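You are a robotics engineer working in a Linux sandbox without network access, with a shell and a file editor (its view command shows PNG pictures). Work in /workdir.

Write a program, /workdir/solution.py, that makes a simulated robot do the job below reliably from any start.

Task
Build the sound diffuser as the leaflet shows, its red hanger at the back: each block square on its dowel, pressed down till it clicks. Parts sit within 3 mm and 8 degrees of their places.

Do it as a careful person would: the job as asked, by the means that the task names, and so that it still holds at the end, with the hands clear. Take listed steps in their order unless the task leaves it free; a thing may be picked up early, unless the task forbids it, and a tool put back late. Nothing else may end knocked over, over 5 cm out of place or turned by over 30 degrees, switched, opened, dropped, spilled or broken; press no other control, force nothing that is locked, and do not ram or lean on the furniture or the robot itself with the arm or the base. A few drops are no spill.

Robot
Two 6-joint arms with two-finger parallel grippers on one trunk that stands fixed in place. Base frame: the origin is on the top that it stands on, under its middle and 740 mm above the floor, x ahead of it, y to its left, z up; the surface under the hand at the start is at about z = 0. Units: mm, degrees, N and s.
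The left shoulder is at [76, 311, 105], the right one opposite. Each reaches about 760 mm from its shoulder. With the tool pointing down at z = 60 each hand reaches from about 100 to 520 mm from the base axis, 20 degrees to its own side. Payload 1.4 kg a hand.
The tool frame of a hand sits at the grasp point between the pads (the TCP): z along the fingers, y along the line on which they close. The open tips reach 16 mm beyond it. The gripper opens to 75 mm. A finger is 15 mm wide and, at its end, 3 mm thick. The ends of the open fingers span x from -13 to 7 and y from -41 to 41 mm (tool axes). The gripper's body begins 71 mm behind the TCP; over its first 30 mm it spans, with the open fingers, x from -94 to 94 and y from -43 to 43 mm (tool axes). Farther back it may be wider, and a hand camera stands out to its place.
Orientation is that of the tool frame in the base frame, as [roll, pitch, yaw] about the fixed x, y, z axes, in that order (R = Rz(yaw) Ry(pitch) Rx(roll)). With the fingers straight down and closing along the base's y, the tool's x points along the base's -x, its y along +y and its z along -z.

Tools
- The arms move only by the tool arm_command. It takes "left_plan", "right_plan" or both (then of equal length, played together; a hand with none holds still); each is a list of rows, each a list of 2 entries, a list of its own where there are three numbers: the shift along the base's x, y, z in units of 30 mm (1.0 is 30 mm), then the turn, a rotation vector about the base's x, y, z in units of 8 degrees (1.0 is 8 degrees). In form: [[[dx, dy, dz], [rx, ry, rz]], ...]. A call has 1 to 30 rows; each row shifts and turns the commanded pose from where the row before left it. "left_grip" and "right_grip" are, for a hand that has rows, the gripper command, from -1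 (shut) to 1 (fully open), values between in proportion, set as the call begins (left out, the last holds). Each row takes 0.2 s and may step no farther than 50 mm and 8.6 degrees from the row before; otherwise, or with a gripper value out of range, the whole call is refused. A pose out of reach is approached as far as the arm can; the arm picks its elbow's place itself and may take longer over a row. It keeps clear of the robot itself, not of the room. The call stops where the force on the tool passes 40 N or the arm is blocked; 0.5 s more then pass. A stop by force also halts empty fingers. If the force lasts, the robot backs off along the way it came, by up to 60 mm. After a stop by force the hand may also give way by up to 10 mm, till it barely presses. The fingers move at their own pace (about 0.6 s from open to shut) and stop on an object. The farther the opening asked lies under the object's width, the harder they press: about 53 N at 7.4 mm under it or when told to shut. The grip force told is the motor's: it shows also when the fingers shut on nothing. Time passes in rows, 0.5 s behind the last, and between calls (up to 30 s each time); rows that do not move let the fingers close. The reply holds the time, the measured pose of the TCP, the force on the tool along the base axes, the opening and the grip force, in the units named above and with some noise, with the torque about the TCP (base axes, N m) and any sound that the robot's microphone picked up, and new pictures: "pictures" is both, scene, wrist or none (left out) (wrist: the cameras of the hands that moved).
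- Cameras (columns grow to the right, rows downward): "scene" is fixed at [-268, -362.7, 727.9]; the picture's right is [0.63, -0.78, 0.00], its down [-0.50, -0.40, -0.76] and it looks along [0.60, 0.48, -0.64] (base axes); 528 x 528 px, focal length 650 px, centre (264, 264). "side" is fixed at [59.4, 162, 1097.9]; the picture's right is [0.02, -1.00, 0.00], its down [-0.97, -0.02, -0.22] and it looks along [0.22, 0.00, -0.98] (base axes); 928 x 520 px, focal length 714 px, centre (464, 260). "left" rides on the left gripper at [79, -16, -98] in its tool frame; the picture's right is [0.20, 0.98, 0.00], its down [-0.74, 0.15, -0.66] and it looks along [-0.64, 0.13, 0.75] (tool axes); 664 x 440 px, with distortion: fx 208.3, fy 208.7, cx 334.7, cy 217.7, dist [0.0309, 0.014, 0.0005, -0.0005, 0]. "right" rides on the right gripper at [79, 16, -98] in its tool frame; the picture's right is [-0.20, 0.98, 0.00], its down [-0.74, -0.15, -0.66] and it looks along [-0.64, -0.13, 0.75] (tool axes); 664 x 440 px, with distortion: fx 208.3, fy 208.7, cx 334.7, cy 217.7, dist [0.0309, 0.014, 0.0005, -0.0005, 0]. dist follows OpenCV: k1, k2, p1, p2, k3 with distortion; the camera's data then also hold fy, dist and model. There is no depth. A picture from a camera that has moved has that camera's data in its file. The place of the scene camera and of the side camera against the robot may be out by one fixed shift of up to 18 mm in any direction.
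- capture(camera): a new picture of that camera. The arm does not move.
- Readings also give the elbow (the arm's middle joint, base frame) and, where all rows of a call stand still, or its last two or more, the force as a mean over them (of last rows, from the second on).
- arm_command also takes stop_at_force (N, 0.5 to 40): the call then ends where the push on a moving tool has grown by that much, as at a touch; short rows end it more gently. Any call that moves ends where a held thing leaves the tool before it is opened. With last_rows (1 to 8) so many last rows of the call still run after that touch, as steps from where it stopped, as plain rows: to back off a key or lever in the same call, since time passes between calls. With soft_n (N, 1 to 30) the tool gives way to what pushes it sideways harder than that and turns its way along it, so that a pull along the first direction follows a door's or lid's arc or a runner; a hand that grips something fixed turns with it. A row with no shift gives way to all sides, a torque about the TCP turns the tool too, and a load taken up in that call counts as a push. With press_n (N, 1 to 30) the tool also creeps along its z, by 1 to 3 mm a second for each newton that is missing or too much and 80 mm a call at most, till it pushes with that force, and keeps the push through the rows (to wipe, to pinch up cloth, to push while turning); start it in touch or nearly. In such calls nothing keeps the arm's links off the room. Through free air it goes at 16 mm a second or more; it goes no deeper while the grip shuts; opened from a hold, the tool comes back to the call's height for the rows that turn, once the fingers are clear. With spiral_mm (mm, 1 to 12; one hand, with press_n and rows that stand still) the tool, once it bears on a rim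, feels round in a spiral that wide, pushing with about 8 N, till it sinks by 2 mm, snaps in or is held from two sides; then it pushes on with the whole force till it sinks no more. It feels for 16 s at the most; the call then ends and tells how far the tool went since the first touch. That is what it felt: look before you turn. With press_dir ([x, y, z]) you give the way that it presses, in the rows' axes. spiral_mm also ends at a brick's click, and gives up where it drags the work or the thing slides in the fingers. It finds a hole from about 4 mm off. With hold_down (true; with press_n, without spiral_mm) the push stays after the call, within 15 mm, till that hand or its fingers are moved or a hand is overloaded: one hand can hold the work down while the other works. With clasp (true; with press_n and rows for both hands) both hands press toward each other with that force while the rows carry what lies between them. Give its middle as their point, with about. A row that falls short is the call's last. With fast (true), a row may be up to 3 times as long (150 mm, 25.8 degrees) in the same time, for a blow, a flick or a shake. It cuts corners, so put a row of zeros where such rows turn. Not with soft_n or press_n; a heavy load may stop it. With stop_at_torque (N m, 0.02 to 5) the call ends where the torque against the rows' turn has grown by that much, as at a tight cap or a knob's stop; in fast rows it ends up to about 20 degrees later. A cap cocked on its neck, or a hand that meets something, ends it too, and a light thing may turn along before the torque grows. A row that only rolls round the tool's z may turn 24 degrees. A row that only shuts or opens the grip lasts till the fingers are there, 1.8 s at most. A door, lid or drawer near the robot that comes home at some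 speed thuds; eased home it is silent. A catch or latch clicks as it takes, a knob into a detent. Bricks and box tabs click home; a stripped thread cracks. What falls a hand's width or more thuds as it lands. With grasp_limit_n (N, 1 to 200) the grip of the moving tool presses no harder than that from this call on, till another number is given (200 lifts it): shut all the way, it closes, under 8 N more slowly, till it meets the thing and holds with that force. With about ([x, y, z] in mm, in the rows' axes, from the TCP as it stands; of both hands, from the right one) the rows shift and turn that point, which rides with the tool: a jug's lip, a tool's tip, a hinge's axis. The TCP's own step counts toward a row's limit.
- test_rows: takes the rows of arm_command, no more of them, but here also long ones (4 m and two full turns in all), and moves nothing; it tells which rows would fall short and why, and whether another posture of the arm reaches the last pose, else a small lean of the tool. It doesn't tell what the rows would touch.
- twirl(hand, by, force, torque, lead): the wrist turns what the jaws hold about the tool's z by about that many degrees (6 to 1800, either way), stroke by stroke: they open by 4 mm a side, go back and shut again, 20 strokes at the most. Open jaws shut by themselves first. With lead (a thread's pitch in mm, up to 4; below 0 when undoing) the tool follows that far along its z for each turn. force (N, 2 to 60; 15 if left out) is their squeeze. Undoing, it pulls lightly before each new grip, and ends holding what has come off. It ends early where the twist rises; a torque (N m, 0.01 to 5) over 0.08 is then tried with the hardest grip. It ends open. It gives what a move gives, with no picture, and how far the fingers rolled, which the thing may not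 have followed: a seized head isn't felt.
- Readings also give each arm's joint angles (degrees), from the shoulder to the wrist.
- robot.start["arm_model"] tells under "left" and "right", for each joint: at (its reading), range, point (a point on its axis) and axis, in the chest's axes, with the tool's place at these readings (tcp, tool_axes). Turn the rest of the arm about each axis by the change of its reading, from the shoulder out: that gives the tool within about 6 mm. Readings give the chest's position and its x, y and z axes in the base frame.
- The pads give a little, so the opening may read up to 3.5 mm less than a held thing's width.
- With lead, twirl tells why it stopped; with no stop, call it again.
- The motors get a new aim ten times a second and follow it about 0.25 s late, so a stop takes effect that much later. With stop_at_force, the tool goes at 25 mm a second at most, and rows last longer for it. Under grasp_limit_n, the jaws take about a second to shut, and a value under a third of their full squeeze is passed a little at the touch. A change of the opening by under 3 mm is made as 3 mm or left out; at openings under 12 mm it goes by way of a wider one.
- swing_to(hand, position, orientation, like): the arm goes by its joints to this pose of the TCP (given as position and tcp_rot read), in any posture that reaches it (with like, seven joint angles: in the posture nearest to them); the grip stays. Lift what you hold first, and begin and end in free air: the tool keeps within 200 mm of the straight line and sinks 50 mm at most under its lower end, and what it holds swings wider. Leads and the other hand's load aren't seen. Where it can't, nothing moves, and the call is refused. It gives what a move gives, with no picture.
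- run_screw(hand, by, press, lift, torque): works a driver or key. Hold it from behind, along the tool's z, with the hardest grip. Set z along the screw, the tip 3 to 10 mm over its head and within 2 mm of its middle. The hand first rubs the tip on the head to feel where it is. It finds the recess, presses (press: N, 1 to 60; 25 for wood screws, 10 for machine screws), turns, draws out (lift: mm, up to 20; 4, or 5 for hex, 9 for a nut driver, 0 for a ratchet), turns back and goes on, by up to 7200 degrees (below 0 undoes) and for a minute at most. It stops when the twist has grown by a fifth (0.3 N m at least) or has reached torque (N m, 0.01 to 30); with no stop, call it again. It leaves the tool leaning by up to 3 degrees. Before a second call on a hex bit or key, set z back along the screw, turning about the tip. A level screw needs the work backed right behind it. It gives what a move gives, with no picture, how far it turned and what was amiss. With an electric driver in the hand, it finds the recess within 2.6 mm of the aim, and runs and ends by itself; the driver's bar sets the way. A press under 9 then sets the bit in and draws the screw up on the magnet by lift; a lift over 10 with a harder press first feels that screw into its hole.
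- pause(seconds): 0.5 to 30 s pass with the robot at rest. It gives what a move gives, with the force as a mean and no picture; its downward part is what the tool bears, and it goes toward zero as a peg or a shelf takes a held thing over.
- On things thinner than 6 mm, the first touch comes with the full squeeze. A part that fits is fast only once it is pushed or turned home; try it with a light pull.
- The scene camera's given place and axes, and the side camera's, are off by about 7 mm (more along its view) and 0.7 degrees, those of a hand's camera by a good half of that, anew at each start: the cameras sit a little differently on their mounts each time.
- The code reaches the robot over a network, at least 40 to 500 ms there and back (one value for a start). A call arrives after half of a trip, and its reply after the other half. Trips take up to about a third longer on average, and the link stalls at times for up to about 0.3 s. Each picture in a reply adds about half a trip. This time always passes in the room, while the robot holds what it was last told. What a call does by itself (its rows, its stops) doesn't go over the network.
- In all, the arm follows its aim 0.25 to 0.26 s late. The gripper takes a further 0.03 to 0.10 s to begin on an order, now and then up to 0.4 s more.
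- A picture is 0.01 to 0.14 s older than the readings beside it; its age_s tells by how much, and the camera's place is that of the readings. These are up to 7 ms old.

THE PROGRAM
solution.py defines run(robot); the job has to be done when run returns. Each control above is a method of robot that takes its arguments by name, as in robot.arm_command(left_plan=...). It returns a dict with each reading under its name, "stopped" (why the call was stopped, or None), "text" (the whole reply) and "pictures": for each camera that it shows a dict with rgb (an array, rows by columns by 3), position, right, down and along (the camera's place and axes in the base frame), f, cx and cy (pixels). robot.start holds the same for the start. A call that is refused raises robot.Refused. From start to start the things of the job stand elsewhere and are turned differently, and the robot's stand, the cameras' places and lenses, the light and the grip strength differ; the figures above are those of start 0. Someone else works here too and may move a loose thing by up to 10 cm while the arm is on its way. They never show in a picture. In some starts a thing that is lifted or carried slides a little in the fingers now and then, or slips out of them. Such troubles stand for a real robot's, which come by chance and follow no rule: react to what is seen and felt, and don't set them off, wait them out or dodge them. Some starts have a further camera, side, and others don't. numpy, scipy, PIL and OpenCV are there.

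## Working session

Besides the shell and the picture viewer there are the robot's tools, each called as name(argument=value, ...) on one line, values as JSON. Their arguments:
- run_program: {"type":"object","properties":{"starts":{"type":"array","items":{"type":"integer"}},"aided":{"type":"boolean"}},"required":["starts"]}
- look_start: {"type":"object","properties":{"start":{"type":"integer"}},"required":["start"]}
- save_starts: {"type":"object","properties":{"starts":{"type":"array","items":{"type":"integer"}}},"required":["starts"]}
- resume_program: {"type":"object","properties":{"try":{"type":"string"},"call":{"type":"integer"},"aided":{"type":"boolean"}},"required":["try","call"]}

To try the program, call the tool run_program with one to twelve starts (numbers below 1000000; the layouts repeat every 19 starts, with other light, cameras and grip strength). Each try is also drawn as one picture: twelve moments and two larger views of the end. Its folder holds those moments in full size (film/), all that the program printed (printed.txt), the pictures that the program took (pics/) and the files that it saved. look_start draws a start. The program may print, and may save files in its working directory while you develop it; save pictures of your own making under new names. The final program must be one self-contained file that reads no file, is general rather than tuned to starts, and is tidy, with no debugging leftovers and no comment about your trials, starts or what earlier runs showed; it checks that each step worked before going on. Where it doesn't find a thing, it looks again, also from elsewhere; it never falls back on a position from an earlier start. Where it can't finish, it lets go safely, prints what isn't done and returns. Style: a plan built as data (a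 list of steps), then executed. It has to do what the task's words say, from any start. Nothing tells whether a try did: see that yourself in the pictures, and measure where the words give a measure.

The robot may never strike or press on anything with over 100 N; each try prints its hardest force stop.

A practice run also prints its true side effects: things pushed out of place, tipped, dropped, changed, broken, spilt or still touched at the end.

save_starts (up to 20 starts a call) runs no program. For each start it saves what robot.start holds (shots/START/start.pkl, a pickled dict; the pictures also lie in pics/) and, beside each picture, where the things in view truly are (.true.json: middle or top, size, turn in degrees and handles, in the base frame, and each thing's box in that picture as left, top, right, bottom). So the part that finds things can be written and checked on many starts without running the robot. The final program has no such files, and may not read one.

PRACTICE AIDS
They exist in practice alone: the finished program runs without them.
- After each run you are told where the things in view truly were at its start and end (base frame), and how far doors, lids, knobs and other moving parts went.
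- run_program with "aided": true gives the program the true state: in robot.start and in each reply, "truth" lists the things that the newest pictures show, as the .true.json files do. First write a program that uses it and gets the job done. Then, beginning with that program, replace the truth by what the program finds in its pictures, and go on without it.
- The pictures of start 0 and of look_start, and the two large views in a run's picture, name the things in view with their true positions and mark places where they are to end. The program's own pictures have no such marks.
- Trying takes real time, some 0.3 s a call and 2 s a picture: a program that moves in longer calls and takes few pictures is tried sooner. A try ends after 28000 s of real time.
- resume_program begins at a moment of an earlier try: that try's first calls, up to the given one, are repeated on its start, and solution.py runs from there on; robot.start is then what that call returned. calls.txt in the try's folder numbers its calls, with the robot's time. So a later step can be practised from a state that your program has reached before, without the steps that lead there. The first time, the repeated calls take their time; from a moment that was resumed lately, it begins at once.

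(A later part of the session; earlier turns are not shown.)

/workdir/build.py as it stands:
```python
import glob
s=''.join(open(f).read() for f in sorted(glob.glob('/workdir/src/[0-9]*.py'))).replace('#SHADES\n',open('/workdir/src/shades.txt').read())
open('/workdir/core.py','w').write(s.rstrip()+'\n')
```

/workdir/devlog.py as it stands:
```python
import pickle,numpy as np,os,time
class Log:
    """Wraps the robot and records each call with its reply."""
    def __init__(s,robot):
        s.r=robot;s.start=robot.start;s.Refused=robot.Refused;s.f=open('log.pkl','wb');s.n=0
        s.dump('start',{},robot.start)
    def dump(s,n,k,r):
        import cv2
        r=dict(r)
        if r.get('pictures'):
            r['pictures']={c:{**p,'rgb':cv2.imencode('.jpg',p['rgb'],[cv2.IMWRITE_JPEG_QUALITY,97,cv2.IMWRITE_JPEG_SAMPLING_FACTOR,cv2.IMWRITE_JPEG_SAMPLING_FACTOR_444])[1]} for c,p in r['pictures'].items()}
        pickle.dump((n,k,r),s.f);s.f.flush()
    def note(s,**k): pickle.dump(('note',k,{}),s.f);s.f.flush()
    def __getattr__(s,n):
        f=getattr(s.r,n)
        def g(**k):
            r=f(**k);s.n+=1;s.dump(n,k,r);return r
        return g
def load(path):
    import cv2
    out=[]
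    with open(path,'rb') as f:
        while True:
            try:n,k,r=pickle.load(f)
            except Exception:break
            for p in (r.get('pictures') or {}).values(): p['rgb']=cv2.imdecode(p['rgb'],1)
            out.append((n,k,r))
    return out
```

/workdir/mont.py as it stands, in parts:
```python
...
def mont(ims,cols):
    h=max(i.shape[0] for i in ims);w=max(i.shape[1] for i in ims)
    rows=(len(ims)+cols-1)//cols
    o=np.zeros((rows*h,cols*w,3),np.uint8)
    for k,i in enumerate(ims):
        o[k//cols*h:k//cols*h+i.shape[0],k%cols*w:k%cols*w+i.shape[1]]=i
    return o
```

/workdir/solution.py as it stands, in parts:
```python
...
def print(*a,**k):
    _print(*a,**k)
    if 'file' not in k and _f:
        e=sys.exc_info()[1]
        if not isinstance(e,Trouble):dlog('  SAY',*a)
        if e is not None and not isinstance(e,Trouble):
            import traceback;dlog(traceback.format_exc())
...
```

View /workdir/runs/024_start4/film.png

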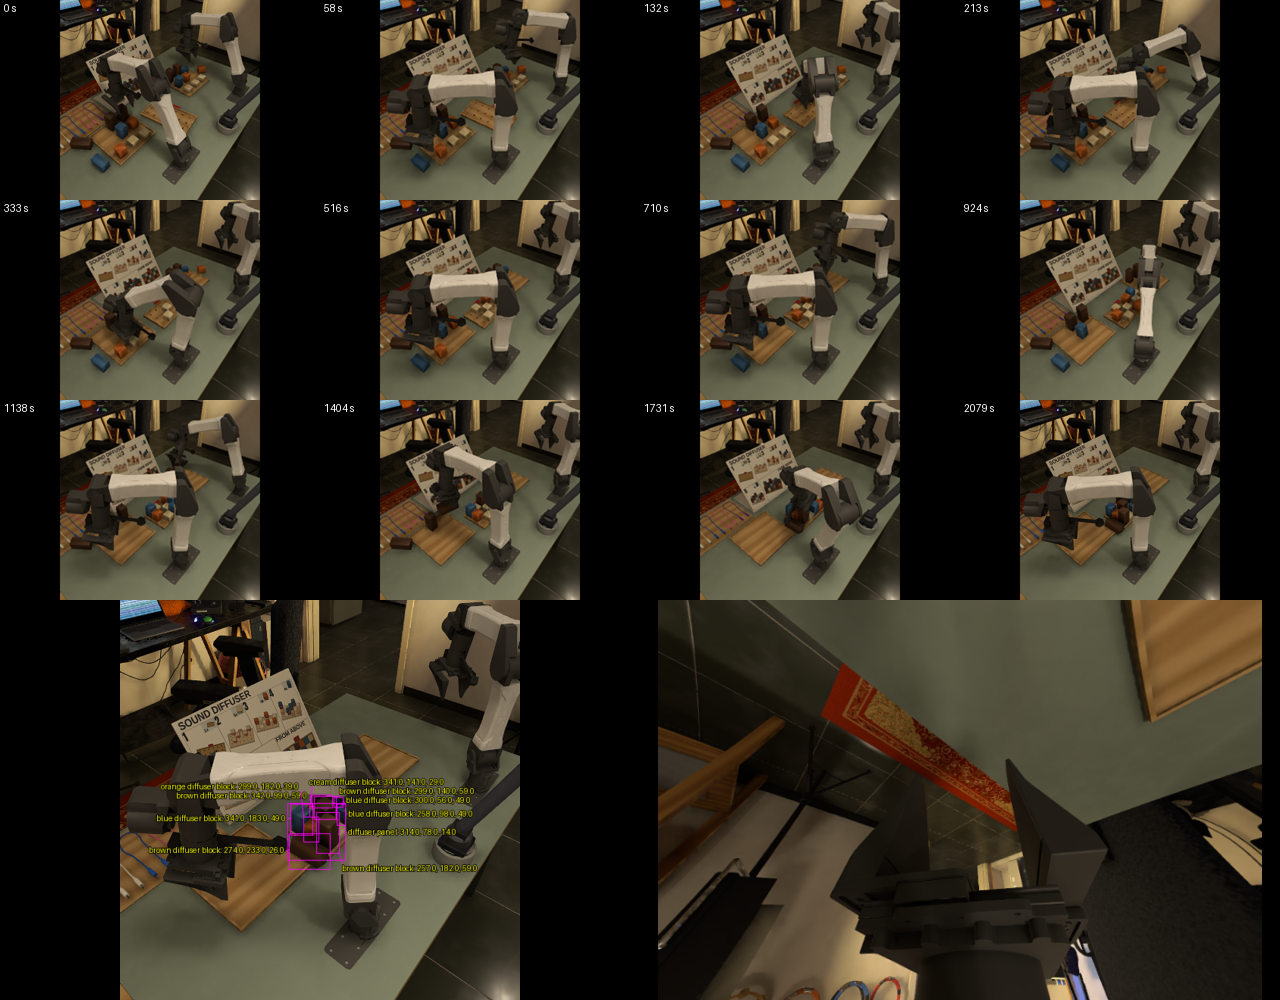

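```bash
cd /workdir; echo '{}' > tmp/dev.json; python3 build.py; cp core.py solution.py; cp core.py tmp/core_v25.py; python3 -c "import solution; print('ok')"; grep -n -E "open\(|/workdir|pickle|truth" solution.py; ls runs/024_start4; cat truth.py | head -30; tail -3 runs/024_start4/calls.txt | cut -c1-300; df -h /workdir | tail -1
```

```text
ok
calls.txt
film
film.png
log.pkl
pics
printed.txt
solution.py
trace.txt
import json,glob
def truth(s):
    d={}
    for f in glob.glob(f'shots/{s}/pics/*.true.json'):
        for t in json.load(open(f))['things']:
            d[(t['name'],tuple(t['centre']))]=t
    return list(d.values())
990 2066.6 s arm_command
991 2072.7 s arm_command
992 2079.1 s arm_command
/dev/vda        252G  6.2G   75G   8% /
```

run_program(starts=[114,115,116,117,118,119,120,121,122,123])

```text
start 114: the program ran to its end; ended at 1623 s after 832 calls; force stops 0; side effects: none; picture: runs/025_start114/film.png
truly, at the start (base frame, mm): diffuser panel middle [294.0, 184.0, 14.0], turned -90.0 degrees; brown diffuser block middle [439.0, 539.0, 51.0], turned -88.0 degrees; brown diffuser block middle [450.0, -12.0, 51.0], turned -82.0 degrees; brown diffuser block middle [439.0, 465.0, 51.0], turned -86.0 degrees; brown diffuser block middle [453.0, -86.0, 51.0], turned -92.0 degrees; brown diffuser block middle [439.0, 391.0, 51.0], turned -93.0 degrees; blue diffuser block middle [428.0, -252.0, 20.0], turned 0.0 degrees; blue diffuser block middle [391.0, 628.0, 20.0], turned -3.0 degrees; blue diffuser block middle [376.0, -15.0, 41.0], turned -83.0 degrees; blue diffuser block middle [365.0, 465.0, 41.0], turned -86.0 degrees; orange diffuser block middle [379.0, -89.0, 31.0], turned -88.0 degrees; orange diffuser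 block middle [375.0, 397.0, 26.0], turned 7.0 degrees; orange diffuser block middle [382.0, -163.0, 31.0], turned -91.0 degrees; orange diffuser block middle [278.0, 620.0, 20.0], turned 133.0 degrees; cream diffuser block middle [302.0, -18.0, 21.0], turned -89.0 degrees; cream diffuser block middle [291.0, 465.0, 21.0], turned -90.0 degrees
truly, at the end (base frame, mm): diffuser panel middle [351.0, 176.0, 14.0], turned -90.0 degrees; brown diffuser block middle [294.0, 280.0, 59.0], turned -90.0 degrees; brown diffuser block middle [338.0, 71.0, 59.0], turned 1.0 degrees; brown diffuser block middle [337.0, 239.0, 59.0], turned -90.0 degrees; brown diffuser block middle [296.0, 112.0, 59.0], turned -89.0 degrees; brown diffuser block middle [379.0, 197.0, 59.0], turned -179.0 degrees; blue diffuser block middle [337.0, 155.0, 49.0], turned 1.0 degrees; blue diffuser block middle [378.0, 281.0, 49.0], turned -180.0 degrees; blue diffuser block middle [380.0, 113.0, 49.0], turned -179.0 degrees; blue diffuser block middle [295.0, 196.0, 49.0], turned -179.0 degrees; orange diffuser block middle [295.0, 154.0, 39.0], turned 1.0 degrees; orange diffuser block middle [379.0, 155.0, 39.0], turned 90.0 degrees; orange diffuser block middle [296.0, 70.0, 39.0], turned -89.0 degrees; orange diffuser block middle [336.0, 281.0, 39.0], turned -180.0 degrees; cream diffuser block middle [379.0, 239.0, 29.0], turned -89.0 degrees; cream diffuser block middle [295.0, 238.0, 29.0], turned -90.0 degrees
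The diffuser is built.

start 115: the program ran to its end; ended at 1397 s after 746 calls; force stops 0; side effects: none; picture: runs/025_start115/film.png
truly, at the start (base frame, mm): diffuser panel middle [266.0, 280.0, 14.0], turned -179.0 degrees; brown diffuser block middle [389.0, 589.0, 51.0], turned -88.0 degrees; brown diffuser block middle [389.0, 19.0, 51.0], turned -84.0 degrees; brown diffuser block middle [389.0, 515.0, 51.0], turned -86.0 degrees; brown diffuser block middle [389.0, -55.0, 51.0], turned -94.0 degrees; brown diffuser block middle [389.0, 441.0, 51.0], turned -93.0 degrees; blue diffuser block middle [389.0, -129.0, 41.0], turned -85.0 degrees; blue diffuser block middle [344.0, 678.0, 20.0], turned 21.0 degrees; blue diffuser block middle [315.0, 19.0, 41.0], turned -86.0 degrees; blue diffuser block middle [315.0, 515.0, 41.0], turned -86.0 degrees; orange diffuser block middle [321.0, -98.0, 26.0], turned 14.0 degrees; orange diffuser block middle [315.0, 441.0, 31.0], turned -93.0 degrees; orange diffuser block middle [281.0, -217.0, 20.0], turned 63.0 degrees; orange diffuser block middle [266.0, 590.0, 26.0], turned -155.0 degrees; cream diffuser block middle [241.0, 19.0, 21.0], turned -91.0 degrees; cream diffuser block middle [243.0, 500.0, 21.0], turned -173.0 degrees
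truly, at the end (base frame, mm): diffuser panel middle [318.0, 209.0, 14.0], turned -91.0 degrees; brown diffuser block middle [346.0, 229.0, 59.0], turned -91.0 degrees; brown diffuser block middle [302.0, 104.0, 59.0], turned -1.0 degrees; brown diffuser block middle [263.0, 314.0, 59.0], turned -91.0 degrees; brown diffuser block middle [261.0, 146.0, 59.0], turned -90.0 degrees; brown diffuser block middle [305.0, 272.0, 59.0], turned 179.0 degrees; blue diffuser block middle [345.0, 145.0, 49.0], turned -90.0 degrees; blue diffuser block middle [347.0, 313.0, 49.0], turned 179.0 degrees; blue diffuser block middle [303.0, 188.0, 49.0], turned -90.0 degrees; blue diffuser block middle [262.0, 230.0, 49.0], turned 179.0 degrees; orange diffuser block middle [261.0, 188.0, 39.0], turned -1.0 degrees; orange diffuser block middle [345.0, 187.0, 39.0], turned -91.0 degrees; orange diffuser block middle [260.0, 104.0, 39.0], turned -91.0 degrees; orange diffuser block middle [305.0, 314.0, 39.0], turned 179.0 degrees; cream diffuser block middle [304.0, 230.0, 29.0], turned -91.0 degrees; cream diffuser block middle [303.0, 146.0, 29.0], turned 179.0 degrees
Trying again: no picture shows the blocks at [(2, 0)] in place.
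The diffuser is built.

start 116: the program ran to its end; ended at 1625 s after 784 calls; force stops 0; side effects: none; picture: runs/025_start116/film.png
truly, at the start (base frame, mm): diffuser panel middle [296.0, 206.0, 14.0], turned -179.0 degrees; brown diffuser block middle [414.0, 624.0, 20.0], turned 171.0 degrees; brown diffuser block middle [439.0, -31.0, 51.0], turned -85.0 degrees; brown diffuser block middle [439.0, 465.0, 51.0], turned -86.0 degrees; brown diffuser block middle [439.0, -105.0, 51.0], turned -94.0 degrees; brown diffuser block middle [439.0, 391.0, 51.0], turned -93.0 degrees; blue diffuser block middle [439.0, -179.0, 41.0], turned -85.0 degrees; blue diffuser block middle [365.0, 539.0, 41.0], turned -97.0 degrees; blue diffuser block middle [365.0, -31.0, 41.0], turned -86.0 degrees; blue diffuser block middle [365.0, 465.0, 41.0], turned -86.0 degrees; orange diffuser block middle [365.0, -105.0, 31.0], turned -90.0 degrees; orange diffuser block middle [365.0, 391.0, 31.0], turned -93.0 degrees; orange diffuser block middle [420.0, -268.0, 20.0], turned 66.0 degrees; orange diffuser block middle [291.0, 539.0, 31.0], turned -93.0 degrees; cream diffuser block middle [291.0, -31.0, 21.0], turned -91.0 degrees; cream diffuser block middle [288.0, 478.0, 21.0], turned 96.0 degrees
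truly, at the end (base frame, mm): diffuser panel middle [334.0, 166.0, 14.0], turned -90.0 degrees; brown diffuser block middle [362.0, 187.0, 59.0], turned -91.0 degrees; brown diffuser block middle [319.0, 61.0, 59.0], turned 0.0 degrees; brown diffuser block middle [278.0, 271.0, 59.0], turned -90.0 degrees; brown diffuser block middle [277.0, 103.0, 59.0], turned -89.0 degrees; brown diffuser block middle [320.0, 229.0, 59.0], turned 180.0 degrees; blue diffuser block middle [361.0, 103.0, 49.0], turned -90.0 degrees; blue diffuser block middle [362.0, 271.0, 49.0], turned 179.0 degrees; blue diffuser block middle [319.0, 145.0, 49.0], turned -90.0 degrees; blue diffuser block middle [278.0, 187.0, 49.0], turned 180.0 degrees; orange diffuser block middle [277.0, 145.0, 39.0], turned 0.0 degrees; orange diffuser block middle [320.0, 271.0, 39.0], turned -91.0 degrees; orange diffuser block middle [277.0, 61.0, 39.0], turned 0.0 degrees; orange diffuser block middle [361.0, 145.0, 39.0], turned -91.0 degrees; cream diffuser block middle [278.0, 229.0, 29.0], turned -91.0 degrees; cream diffuser block middle [362.0, 229.0, 29.0], turned -1.0 degrees
The diffuser is built.

start 117: the program ran to its end; ended at 1426 s after 763 calls; force stops 0; side effects: none; picture: runs/025_start117/film.png
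truly, at the start (base frame, mm): diffuser panel middle [277.0, 211.0, 14.0], turned 164.0 degrees; brown diffuser block middle [430.0, 548.0, 51.0], turned -71.0 degrees; brown diffuser block middle [423.0, -3.0, 51.0], turned -87.0 degrees; brown diffuser block middle [439.0, 465.0, 51.0], turned -86.0 degrees; brown diffuser block middle [419.0, -77.0, 51.0], turned -97.0 degrees; brown diffuser block middle [439.0, 391.0, 51.0], turned -93.0 degrees; blue diffuser block middle [459.0, -269.0, 20.0], turned -9.0 degrees; blue diffuser block middle [342.0, 531.0, 26.0], turned 10.0 degrees; blue diffuser block middle [349.0, 0.0, 41.0], turned -88.0 degrees; blue diffuser block middle [365.0, 465.0, 41.0], turned -86.0 degrees; orange diffuser block middle [345.0, -73.0, 31.0], turned -93.0 degrees; orange diffuser block middle [365.0, 391.0, 31.0], turned -93.0 degrees; orange diffuser block middle [369.0, -242.0, 20.0], turned -101.0 degrees; orange diffuser block middle [326.0, 628.0, 20.0], turned -36.0 degrees; cream diffuser block middle [275.0, 4.0, 21.0], turned -94.0 degrees; cream diffuser block middle [304.0, 460.0, 21.0], turned -180.0 degrees
truly, at the end (base frame, mm): diffuser panel middle [350.0, 197.0, 14.0], turned -90.0 degrees; brown diffuser block middle [293.0, 302.0, 59.0], turned -90.0 degrees; brown diffuser block middle [336.0, 92.0, 59.0], turned 0.0 degrees; brown diffuser block middle [335.0, 260.0, 59.0], turned -90.0 degrees; brown diffuser block middle [294.0, 134.0, 59.0], turned -89.0 degrees; brown diffuser block middle [377.0, 219.0, 59.0], turned -179.0 degrees; blue diffuser block middle [336.0, 176.0, 49.0], turned 1.0 degrees; blue diffuser block middle [377.0, 303.0, 49.0], turned -179.0 degrees; blue diffuser block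 middle [293.0, 218.0, 49.0], turned -179.0 degrees; blue diffuser block middle [378.0, 135.0, 49.0], turned -180.0 degrees; orange diffuser block middle [294.0, 92.0, 39.0], turned 1.0 degrees; orange diffuser block middle [335.0, 302.0, 39.0], turned -90.0 degrees; orange diffuser block middle [294.0, 176.0, 39.0], turned 1.0 degrees; orange diffuser block middle [378.0, 177.0, 39.0], turned -180.0 degrees; cream diffuser block middle [377.0, 261.0, 29.0], turned -89.0 degrees; cream diffuser block middle [293.0, 260.0, 29.0], turned -180.0 degrees
The diffuser is built.

start 118: the program ran to its end; ended at 1834 s after 927 calls; force stops 0; side effects: none; picture: runs/025_start118/film.png
truly, at the start (base frame, mm): diffuser panel middle [270.0, 113.0, 14.0], turned -172.0 degrees; brown diffuser block middle [464.0, 523.0, 22.0], turned -180.0 degrees; brown diffuser block middle [454.0, -124.0, 51.0], turned -87.0 degrees; brown diffuser block middle [439.0, 365.0, 51.0], turned -86.0 degrees; brown diffuser block middle [451.0, -198.0, 51.0], turned -96.0 degrees; brown diffuser block middle [439.0, 291.0, 51.0], turned -93.0 degrees; blue diffuser block middle [444.0, -259.0, 26.0], turned -105.0 degrees; blue diffuser block middle [320.0, 529.0, 20.0], turned -175.0 degrees; blue diffuser block middle [380.0, -122.0, 41.0], turned -88.0 degrees; blue diffuser block middle [365.0, 365.0, 41.0], turned -86.0 degrees; orange diffuser block middle [377.0, -195.0, 31.0], turned -93.0 degrees; orange diffuser block middle [365.0, 291.0, 31.0], turned -93.0 degrees; orange diffuser block middle [354.0, -356.0, 20.0], turned -130.0 degrees; orange diffuser block middle [291.0, 439.0, 31.0], turned -93.0 degrees; cream diffuser block middle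 [306.0, -119.0, 21.0], turned -93.0 degrees; cream diffuser block middle [291.0, 365.0, 21.0], turned -90.0 degrees
truly, at the end (base frame, mm): diffuser panel middle [384.0, 93.0, 14.0], turned -90.0 degrees; brown diffuser block middle [329.0, 198.0, 59.0], turned 89.0 degrees; brown diffuser block middle [328.0, 30.0, 59.0], turned -90.0 degrees; brown diffuser block middle [371.0, 156.0, 59.0], turned -90.0 degrees; brown diffuser block middle [370.0, -12.0, 59.0], turned 180.0 degrees; brown diffuser block middle [413.0, 113.0, 59.0], turned -91.0 degrees; blue diffuser block middle [370.0, 72.0, 49.0], turned 90.0 degrees; blue diffuser block middle [413.0, 197.0, 49.0], turned 89.0 degrees; blue diffuser block middle [412.0, 29.0, 49.0], turned 0.0 degrees; blue diffuser block middle [329.0, 114.0, 49.0], turned 179.0 degrees; orange diffuser block middle [328.0, -12.0, 39.0], turned 0.0 degrees; orange diffuser block middle [328.0, 72.0, 39.0], turned -90.0 degrees; orange diffuser block middle [412.0, 71.0, 39.0], turned 0.0 degrees; orange diffuser block middle [371.0, 198.0, 39.0], turned -90.0 degrees; cream diffuser block middle [413.0, 155.0, 29.0], turned -90.0 degrees; cream diffuser block middle [329.0, 156.0, 29.0], turned 180.0 degrees
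The diffuser is built.

start 119: the program ran to its end; ended at 1520 s after 796 calls; force stops 0; side effects: none; picture: runs/025_start119/film.png
truly, at the start (base frame, mm): diffuser panel middle [341.0, 196.0, 14.0], turned 154.0 degrees; brown diffuser block middle [439.0, 539.0, 51.0], turned -88.0 degrees; brown diffuser block middle [439.0, -31.0, 51.0], turned -84.0 degrees; brown diffuser block middle [439.0, 465.0, 51.0], turned -86.0 degrees; brown diffuser block middle [439.0, -105.0, 51.0], turned -94.0 degrees; brown diffuser block middle [439.0, 391.0, 51.0], turned -93.0 degrees; blue diffuser block middle [439.0, -179.0, 41.0], turned -85.0 degrees; blue diffuser block middle [373.0, 625.0, 20.0], turned 3.0 degrees; blue diffuser block middle [365.0, -31.0, 41.0], turned -86.0 degrees; blue diffuser block middle [366.0, 477.0, 26.0], turned 59.0 degrees; orange diffuser block middle [364.0, -142.0, 26.0], turned 51.0 degrees; orange diffuser block middle [365.0, 391.0, 31.0], turned -93.0 degrees; orange diffuser block middle [400.0, -264.0, 20.0], turned -142.0 degrees; orange diffuser block middle [294.0, 621.0, 20.0], turned 174.0 degrees; cream diffuser block middle [291.0, -31.0, 21.0], turned -91.0 degrees; cream diffuser block middle [307.0, 450.0, 21.0], turned -2.0 degrees
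truly, at the end (base frame, mm): diffuser panel middle [353.0, 165.0, 14.0], turned -90.0 degrees; brown diffuser block middle [297.0, 270.0, 59.0], turned -90.0 degrees; brown diffuser block middle [340.0, 60.0, 59.0], turned 1.0 degrees; brown diffuser block middle [339.0, 228.0, 59.0], turned 180.0 degrees; brown diffuser block middle [297.0, 102.0, 59.0], turned -89.0 degrees; brown diffuser block middle [381.0, 187.0, 59.0], turned -180.0 degrees; blue diffuser block middle [381.0, 103.0, 49.0], turned -90.0 degrees; blue diffuser block middle [381.0, 271.0, 49.0], turned 89.0 degrees; blue diffuser block middle [339.0, 144.0, 49.0], turned -90.0 degrees; blue diffuser block middle [297.0, 186.0, 49.0], turned -1.0 degrees; orange diffuser block middle [381.0, 145.0, 39.0], turned -179.0 degrees; orange diffuser block middle [297.0, 144.0, 39.0], turned -90.0 degrees; orange diffuser block middle [298.0, 60.0, 39.0], turned 0.0 degrees; orange diffuser block middle [339.0, 270.0, 39.0], turned -90.0 degrees; cream diffuser block middle [381.0, 229.0, 29.0], turned -90.0 degrees; cream diffuser block middle [297.0, 228.0, 29.0], turned 0.0 degrees
The diffuser is built.

start 120: the program ran to its end; ended at 2137 s after 1104 calls; force stops 0; side effects: none; picture: runs/025_start120/film.png
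truly, at the start (base frame, mm): diffuser panel middle [340.0, 53.0, 14.0], turned 14.0 degrees; brown diffuser block middle [439.0, 439.0, 51.0], turned -88.0 degrees; brown diffuser block middle [438.0, -130.0, 51.0], turned 87.0 degrees; brown diffuser block middle [439.0, 365.0, 51.0], turned -86.0 degrees; brown diffuser block middle [426.0, -196.0, 51.0], turned -93.0 degrees; brown diffuser block middle [439.0, 291.0, 51.0], turned -93.0 degrees; blue diffuser block middle [471.0, -362.0, 20.0], turned 179.0 degrees; blue diffuser block middle [308.0, 523.0, 20.0], turned 42.0 degrees; blue diffuser block middle [351.0, -123.0, 41.0], turned -85.0 degrees; blue diffuser block middle [349.0, 358.0, 26.0], turned 20.0 degrees; orange diffuser block middle [334.0, -253.0, 26.0], turned 77.0 degrees; orange diffuser block middle [365.0, 291.0, 31.0], turned -93.0 degrees; orange diffuser block middle [359.0, -355.0, 20.0], turned 104.0 degrees; orange diffuser block middle [291.0, 439.0, 31.0], turned -93.0 degrees; cream diffuser block middle [277.0, -124.0, 21.0], turned -90.0 degrees; cream diffuser block middle [291.0, 365.0, 21.0], turned -90.0 degrees
truly, at the end (base frame, mm): diffuser panel middle [357.0, 71.0, 14.0], turned -88.0 degrees; brown diffuser block middle [298.0, 174.0, 59.0], turned -89.0 degrees; brown diffuser block middle [347.0, -35.0, 59.0], turned 92.0 degrees; brown diffuser block middle [341.0, 133.0, 59.0], turned -89.0 degrees; brown diffuser block middle [303.0, 6.0, 59.0], turned -88.0 degrees; brown diffuser block middle [385.0, 93.0, 59.0], turned -89.0 degrees; blue diffuser block middle [387.0, 9.0, 49.0], turned 2.0 degrees; blue diffuser block middle [382.0, 177.0, 49.0], turned 92.0 degrees; blue diffuser block middle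 [344.0, 49.0, 49.0], turned 3.0 degrees; blue diffuser block middle [301.0, 90.0, 49.0], turned 2.0 degrees; orange diffuser block middle [302.0, 48.0, 39.0], turned -178.0 degrees; orange diffuser block middle [340.0, 175.0, 39.0], turned -89.0 degrees; orange diffuser block middle [305.0, -36.0, 39.0], turned -178.0 degrees; orange diffuser block middle [386.0, 51.0, 39.0], turned -178.0 degrees; cream diffuser block middle [343.0, 91.0, 29.0], turned 2.0 degrees; cream diffuser block middle [299.0, 132.0, 29.0], turned -89.0 degrees
Trying again: the right arm was stopped: stopped in row 16 (right hand): the held thing left the tool; the commanded pose is now the measured one.
Trying again: a block has slipped out of the right hand.
The diffuser is built.

start 121: the program ran to its end; ended at 1074 s after 471 calls; force stops 0; side effects: none; picture: runs/025_start121/film.png
truly, at the start (base frame, mm): diffuser panel middle [288.0, 189.0, 14.0], turned 30.0 degrees; brown diffuser block middle [439.0, 539.0, 51.0], turned -88.0 degrees; brown diffuser block middle [439.0, -31.0, 51.0], turned -84.0 degrees; brown diffuser block middle [437.0, 462.0, 26.0], turned -89.0 degrees; brown diffuser block middle [439.0, -105.0, 51.0], turned -94.0 degrees; brown diffuser block middle [439.0, 391.0, 51.0], turned -93.0 degrees; blue diffuser block middle [410.0, -174.0, 26.0], turned 13.0 degrees; blue diffuser block middle [390.0, 628.0, 20.0], turned -174.0 degrees; blue diffuser block middle [348.0, -27.0, 26.0], turned 163.0 degrees; blue diffuser block middle [369.0, 483.0, 26.0], turned -5.0 degrees; orange diffuser block middle [365.0, -105.0, 31.0], turned -90.0 degrees; orange diffuser block middle [365.0, 391.0, 31.0], turned -93.0 degrees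; orange diffuser block middle [284.0, -251.0, 20.0], turned -169.0 degrees; orange diffuser block middle [304.0, 624.0, 20.0], turned 15.0 degrees; cream diffuser block middle [291.0, -31.0, 21.0], turned -91.0 degrees; cream diffuser block middle [291.0, 465.0, 21.0], turned -90.0 degrees
truly, at the end (base frame, mm): diffuser panel middle [349.0, 162.0, 14.0], turned -90.0 degrees; brown diffuser block middle [439.0, 539.0, 51.0], turned -88.0 degrees; brown diffuser block middle [439.0, -31.0, 51.0], turned -84.0 degrees; brown diffuser block middle [437.0, 462.0, 26.0], turned -82.0 degrees; brown diffuser block middle [439.0, -105.0, 51.0], turned -94.0 degrees; brown diffuser block middle [439.0, 391.0, 51.0], turned -93.0 degrees; blue diffuser block middle [410.0, -174.0, 26.0], turned 11.0 degrees; blue diffuser block middle [390.0, 628.0, 20.0], turned -174.0 degrees; blue diffuser block middle [348.0, -27.0, 26.0], turned 160.0 degrees; blue diffuser block middle [369.0, 483.0, 26.0], turned 0.0 degrees; orange diffuser block middle [293.0, 141.0, 39.0], turned 0.0 degrees; orange diffuser block middle [377.0, 141.0, 39.0], turned -90.0 degrees; orange diffuser block middle [293.0, 57.0, 39.0], turned 0.0 degrees; orange diffuser block middle [131.0, 304.0, 20.0], turned 164.0 degrees; cream diffuser block middle [377.0, 225.0, 29.0], turned -91.0 degrees; cream diffuser block middle [293.0, 225.0, 29.0], turned -90.0 degrees
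Trying again: something isn't where it was.
Trying again: a block has slipped out of the left hand.
Trying again: the left arm was stopped: out of reach.
Not done: setting the orange blocks; setting the blue blocks; setting the brown blocks; looking the work over

start 122: the program ran to its end; ended at 1341 s after 741 calls; force stops 0; side effects: none; picture: runs/025_start122/film.png
truly, at the start (base frame, mm): diffuser panel middle [240.0, 137.0, 14.0], turned -97.0 degrees; brown diffuser block middle [365.0, 579.0, 20.0], turned -28.0 degrees; brown diffuser block middle [389.0, -81.0, 51.0], turned -84.0 degrees; brown diffuser block middle [389.0, 415.0, 51.0], turned -86.0 degrees; brown diffuser block middle [389.0, -155.0, 51.0], turned -94.0 degrees; brown diffuser block middle [380.0, 341.0, 54.0], turned -93.0 degrees; blue diffuser block middle [389.0, -229.0, 41.0], turned -85.0 degrees; blue diffuser block middle [303.0, 484.0, 26.0], turned -97.0 degrees; blue diffuser block middle [315.0, -81.0, 41.0], turned -86.0 degrees; blue diffuser block middle [315.0, 415.0, 41.0], turned -86.0 degrees; orange diffuser block middle [315.0, -155.0, 31.0], turned -90.0 degrees; orange diffuser block middle [315.0, 341.0, 31.0], turned -93.0 degrees; orange diffuser block middle [315.0, -229.0, 31.0], turned -93.0 degrees; orange diffuser block middle [200.0, 574.0, 20.0], turned 88.0 degrees; cream diffuser block middle [260.0, -71.0, 21.0], turned -87.0 degrees; cream diffuser block middle [241.0, 415.0, 21.0], turned -90.0 degrees
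truly, at the end (base frame, mm): diffuser panel middle [330.0, 117.0, 14.0], turned -90.0 degrees; brown diffuser block middle [273.0, 221.0, 59.0], turned 90.0 degrees; brown diffuser block middle [317.0, 12.0, 59.0], turned 1.0 degrees; brown diffuser block middle [316.0, 180.0, 59.0], turned -90.0 degrees; brown diffuser block middle [274.0, 53.0, 59.0], turned -89.0 degrees; brown diffuser block middle [358.0, 138.0, 59.0], turned -179.0 degrees; blue diffuser block middle [358.0, 54.0, 49.0], turned -89.0 degrees; blue diffuser block middle [274.0, 137.0, 49.0], turned 0.0 degrees; blue diffuser block middle [316.0, 96.0, 49.0], turned -89.0 degrees; blue diffuser block middle [357.0, 222.0, 49.0], turned -89.0 degrees; orange diffuser block middle [274.0, 95.0, 39.0], turned 0.0 degrees; orange diffuser block middle [315.0, 222.0, 39.0], turned -90.0 degrees; orange diffuser block middle [275.0, 11.0, 39.0], turned 1.0 degrees; orange diffuser block middle [358.0, 96.0, 39.0], turned 90.0 degrees; cream diffuser block middle [316.0, 138.0, 29.0], turned 0.0 degrees; cream diffuser block middle [358.0, 180.0, 29.0], turned -90.0 degrees
The diffuser is built.

start 123: the program ran to its end; ended at 1612 s after 822 calls; force stops 0; side effects: none; picture: runs/025_start123/film.png
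truly, at the start (base frame, mm): diffuser panel middle [311.0, 82.0, 14.0], turned -76.0 degrees; brown diffuser block middle [436.0, 511.0, 20.0], turned -176.0 degrees; brown diffuser block middle [439.0, -131.0, 51.0], turned -84.0 degrees; brown diffuser block middle [439.0, 365.0, 51.0], turned -86.0 degrees; brown diffuser block middle [439.0, -205.0, 51.0], turned -94.0 degrees; brown diffuser block middle [439.0, 291.0, 51.0], turned -93.0 degrees; blue diffuser block middle [439.0, -279.0, 41.0], turned -85.0 degrees; blue diffuser block middle [351.0, 426.0, 26.0], turned -22.0 degrees; blue diffuser block middle [365.0, -131.0, 41.0], turned -86.0 degrees; blue diffuser block middle [365.0, 365.0, 41.0], turned -86.0 degrees; orange diffuser block middle [365.0, -205.0, 31.0], turned -90.0 degrees; orange diffuser block middle [365.0, 291.0, 31.0], turned -93.0 degrees; orange diffuser block middle [443.0, -368.0, 20.0], turned 62.0 degrees; orange diffuser block middle [334.0, 530.0, 20.0], turned -114.0 degrees; cream diffuser block middle [291.0, -131.0, 21.0], turned -91.0 degrees; cream diffuser block middle [291.0, 365.0, 21.0], turned -90.0 degrees
truly, at the end (base frame, mm): diffuser panel middle [334.0, 70.0, 14.0], turned -88.0 degrees; brown diffuser block middle [361.0, 91.0, 59.0], turned 92.0 degrees; brown diffuser block middle [280.0, 5.0, 59.0], turned -88.0 degrees; brown diffuser block middle [318.0, 132.0, 59.0], turned -88.0 degrees; brown diffuser block middle [323.0, -36.0, 59.0], turned -178.0 degrees; brown diffuser block middle [275.0, 173.0, 59.0], turned -88.0 degrees; blue diffuser block middle [364.0, 7.0, 49.0], turned 92.0 degrees; blue diffuser block middle [277.0, 89.0, 49.0], turned 2.0 degrees; blue diffuser block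 middle [321.0, 48.0, 49.0], turned -88.0 degrees; blue diffuser block middle [359.0, 175.0, 49.0], turned -88.0 degrees; orange diffuser block middle [281.0, -37.0, 39.0], turned 2.0 degrees; orange diffuser block middle [317.0, 174.0, 39.0], turned -88.0 degrees; orange diffuser block middle [279.0, 47.0, 39.0], turned 1.0 degrees; orange diffuser block middle [363.0, 49.0, 39.0], turned 92.0 degrees; cream diffuser block middle [319.0, 90.0, 29.0], turned 2.0 degrees; cream diffuser block middle [276.0, 131.0, 29.0], turned -89.0 degrees
The diffuser is built.
```

```bash
cd /workdir; ls runs/025_start121 runs/025_start121/film; ls runs/025_start121/pics | tail -4; cmp solution.py tmp/core_v25.py && echo same; cat mont.py
```

```text
runs/025_start121:
calls.txt
film
film.png
pics
printed.txt
solution.py

runs/025_start121/film:
00_0s.png
01_51s.png
02_79s.png
03_136s.png
04_194s.png
05_256s.png
06_356s.png
07_445s.png
08_620s.png
09_855s.png
10_948s.png
11_1074s.png
487_left.json
487_left.png
504_left.json
504_left.png
same
import sys,pickle,numpy as np,cv2
def mont(ims,cols):
    h=max(i.shape[0] for i in ims);w=max(i.shape[1] for i in ims)
    rows=(len(ims)+cols-1)//cols
    o=np.zeros((rows*h,cols*w,3),np.uint8)
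    for k,i in enumerate(ims):
        o[k//cols*h:k//cols*h+i.shape[0],k%cols*w:k%cols*w+i.shape[1]]=i
    return o
```

View /workdir/runs/025_start121/film.png

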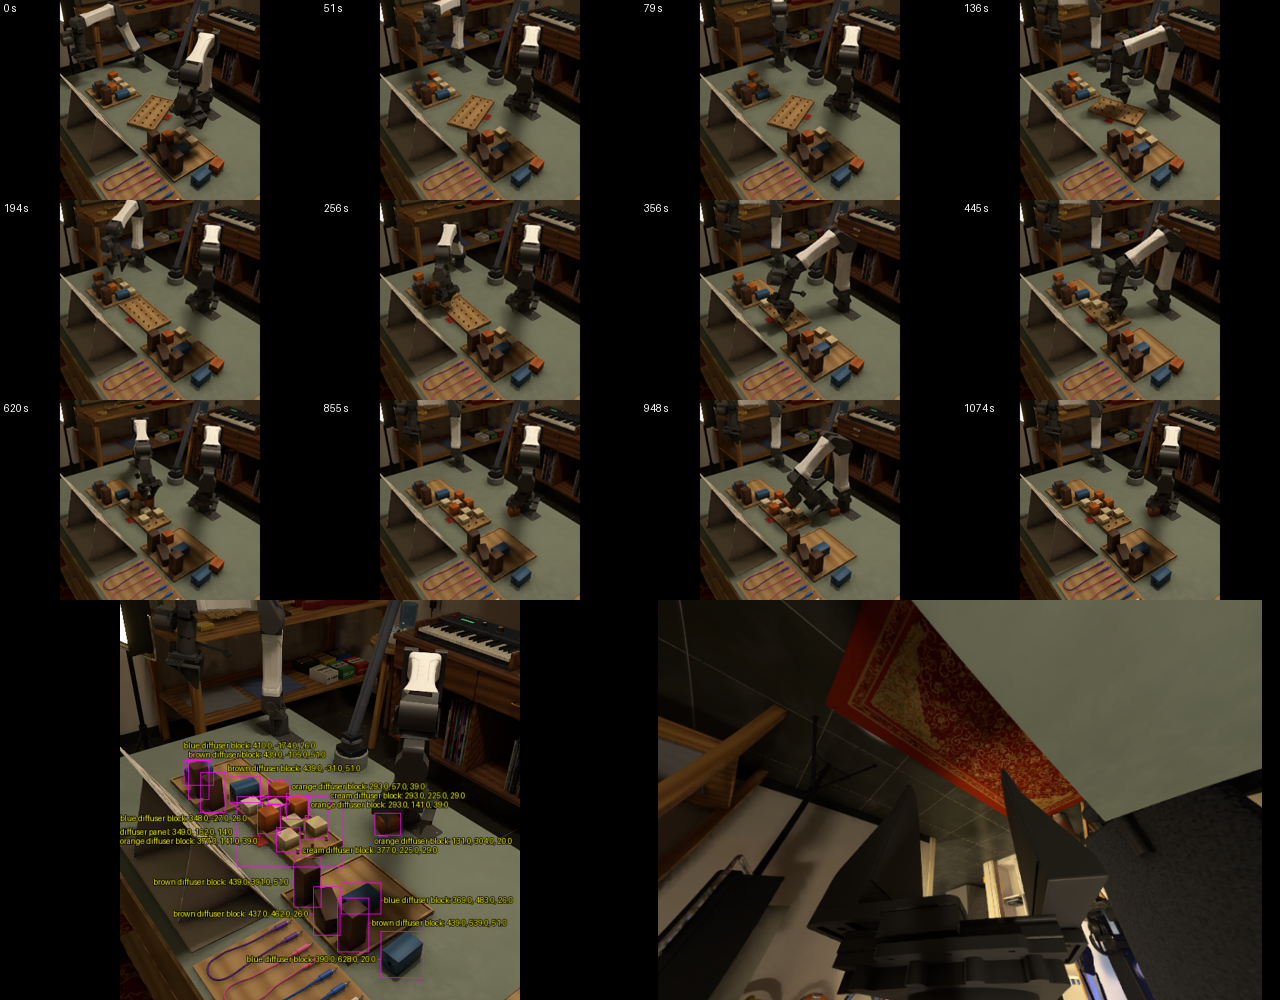

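```bash
cd /workdir; for d in runs/024_* runs/025_*; do echo $d $(stat -c %y $d/solution.py | cut -c12-19) $(stat -c %y $d/film.png | cut -c12-19); done; cat > ends.py <<'EOF'
import sys,glob,cv2,numpy as np
from mont import mont
ims=[]
for d in sys.argv[1:]:
    f=sorted(glob.glob(d+'/pics/*.png'),key=lambda p:int(p.split('/')[-1].split('_')[0]))[-1]
    im=cv2.imread(f);im=np.clip(im*(105/im[:300].mean()),0,255).astype('u1')[20:330,130:540]
    cv2.putText(im,d.split('start')[-1],(5,20),0,.7,(0,255,255),2);ims.append(im)
cv2.imwrite('tmp/a.png',mont(ims,3))
EOF
python3 ends.py $(ls -d runs/025_* | grep -v 121)
```

```text
runs/024_start1 05:28:58 00:00:00
runs/024_start10 05:28:57 00:00:00
runs/024_start12 05:28:57 00:00:00
runs/024_start3 05:28:57 00:00:00
runs/024_start4 05:29:17 00:00:00
runs/025_start114 08:53:53 00:00:00
runs/025_start115 08:54:18 00:00:00
runs/025_start116 08:53:53 00:00:00
runs/025_start117 08:54:14 00:00:00
runs/025_start118 08:54:39 00:00:00
runs/025_start119 08:54:43 00:00:00
runs/025_start120 08:54:18 00:00:00
runs/025_start121 08:54:18 00:00:00
runs/025_start122 08:53:52 00:00:00
runs/025_start123 08:53:52 00:00:00
```

View /workdir/tmp/a.png

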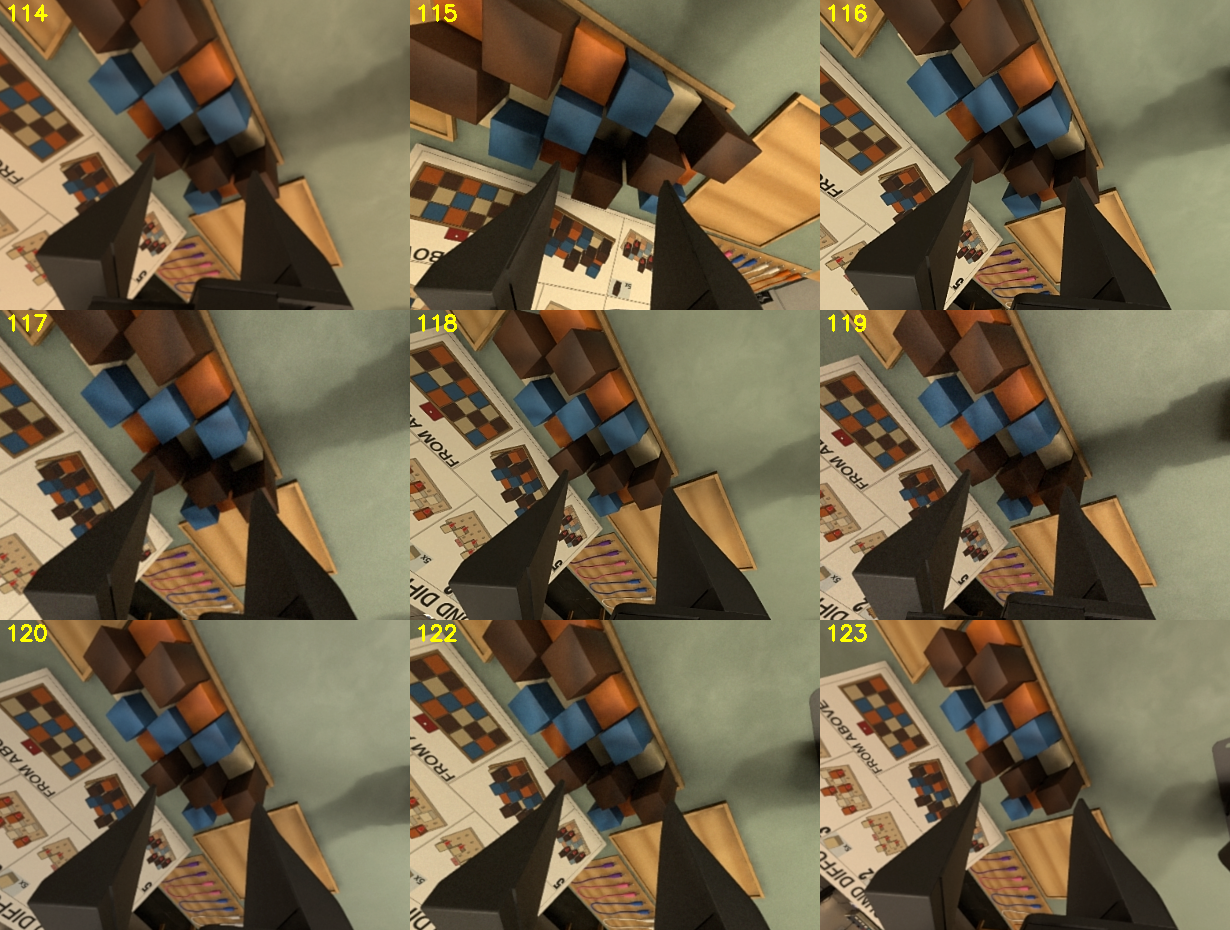

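```bash
cd /workdir; for d in runs/022_start0 runs/023_start1 runs/024_* runs/025_*; do echo $d $(stat -c %y $d/solution.py | cut -c12-19) $(find $d -type f -printf '%TH:%TM %p\n' | grep -v '^00:00' | sort | tail -1); done
```

```text
runs/022_start0 02:58:38 03:43 runs/022_start0/trace.txt
runs/023_start1 03:54:26 04:36 runs/023_start1/trace.txt
runs/024_start1 05:28:58 06:26 runs/024_start1/trace.txt
runs/024_start10 05:28:57 06:17 runs/024_start10/trace.txt
runs/024_start12 05:28:57 06:28 runs/024_start12/trace.txt
runs/024_start3 05:28:57 06:03 runs/024_start3/trace.txt
runs/024_start4 05:29:17 06:15 runs/024_start4/trace.txt
runs/025_start114 08:53:53 09:25 runs/025_start114/printed.txt
runs/025_start115 08:54:18 09:21 runs/025_start115/printed.txt
runs/025_start116 08:53:53 09:25 runs/025_start116/printed.txt
runs/025_start117 08:54:14 09:21 runs/025_start117/printed.txt
runs/025_start118 08:54:39 09:32 runs/025_start118/printed.txt
runs/025_start119 08:54:43 09:24 runs/025_start119/printed.txt
runs/025_start120 08:54:18 09:38 runs/025_start120/printed.txt
runs/025_start121 08:54:18 09:14 runs/025_start121/printed.txt
runs/025_start122 08:53:52 09:19 runs/025_start122/printed.txt
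runs/025_start123 08:53:52 09:25 runs/025_start123/printed.txt
```

```bash
cd /workdir; ls runs/025_start121/pics/*.png | sed 's/.*\///' | sort -n | tail -32 | tr '\n' ' '; echo; grep -n -v arm_command runs/025_start121/calls.txt | tail -32 | cut -d: -f2 | tr '\n' ';'; python3 - <<'EOF'
import glob,cv2,numpy as np
from mont import mont
fs=sorted(glob.glob('runs/025_start121/pics/*.png'),key=lambda p:int(p.split('/')[-1].split('_')[0]))[-20:]
ims=[]
for f in fs:
    im=cv2.imread(f);im=cv2.resize(np.clip(im*1.5,0,255).astype('u1'),None,fx=.48,fy=.48,interpolation=cv2.INTER_AREA);cv2.putText(im,f.split('/')[-1][:-4],(5,18),0,.6,(0,255,255),2);ims.append(im)
cv2.imwrite('tmp/a.png',mont(ims,4))
EOF
```

```text
250_right.png 252_right.png 255_right.png 263_right.png 271_right.png 279_right.png 283_right.png 303_right.png 312_right.png 315_right.png 332_right.png 355_right.png 373_left.png 381_left.png 383_left.png 401_left.png 410_left.png 418_left.png 428_left.png 430_left.png 434_left.png 438_right.png 440_right.png 450_right.png 452_right.png 456_left.png 463_right.png 465_right.png 469_left.png 479_left.png 487_left.png 504_left.png 
226 491.7 s capture;233 507.7 s capture;241 525.1 s capture;244 529.4 s capture;257 549.9 s test_rows;263 562.8 s capture;272 581.7 s capture;275 585.5 s capture;291 610.6 s capture;312 658.5 s capture;321 672.6 s test_rows;329 691.5 s capture;337 707.5 s capture;339 710.1 s capture;349 726.0 s test_rows;356 744.9 s capture;365 761.9 s capture;372 779.0 s capture;382 798.8 s capture;384 803.2 s capture;387 812.5 s capture;391 826.9 s capture;393 829.6 s capture;402 863.5 s capture;404 866.2 s capture;408 884.0 s capture;414 901.1 s capture;416 903.8 s capture;420 921.7 s capture;430 948.3 s capture;437 967.4 s capture;453 1015.3 s capture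;
```

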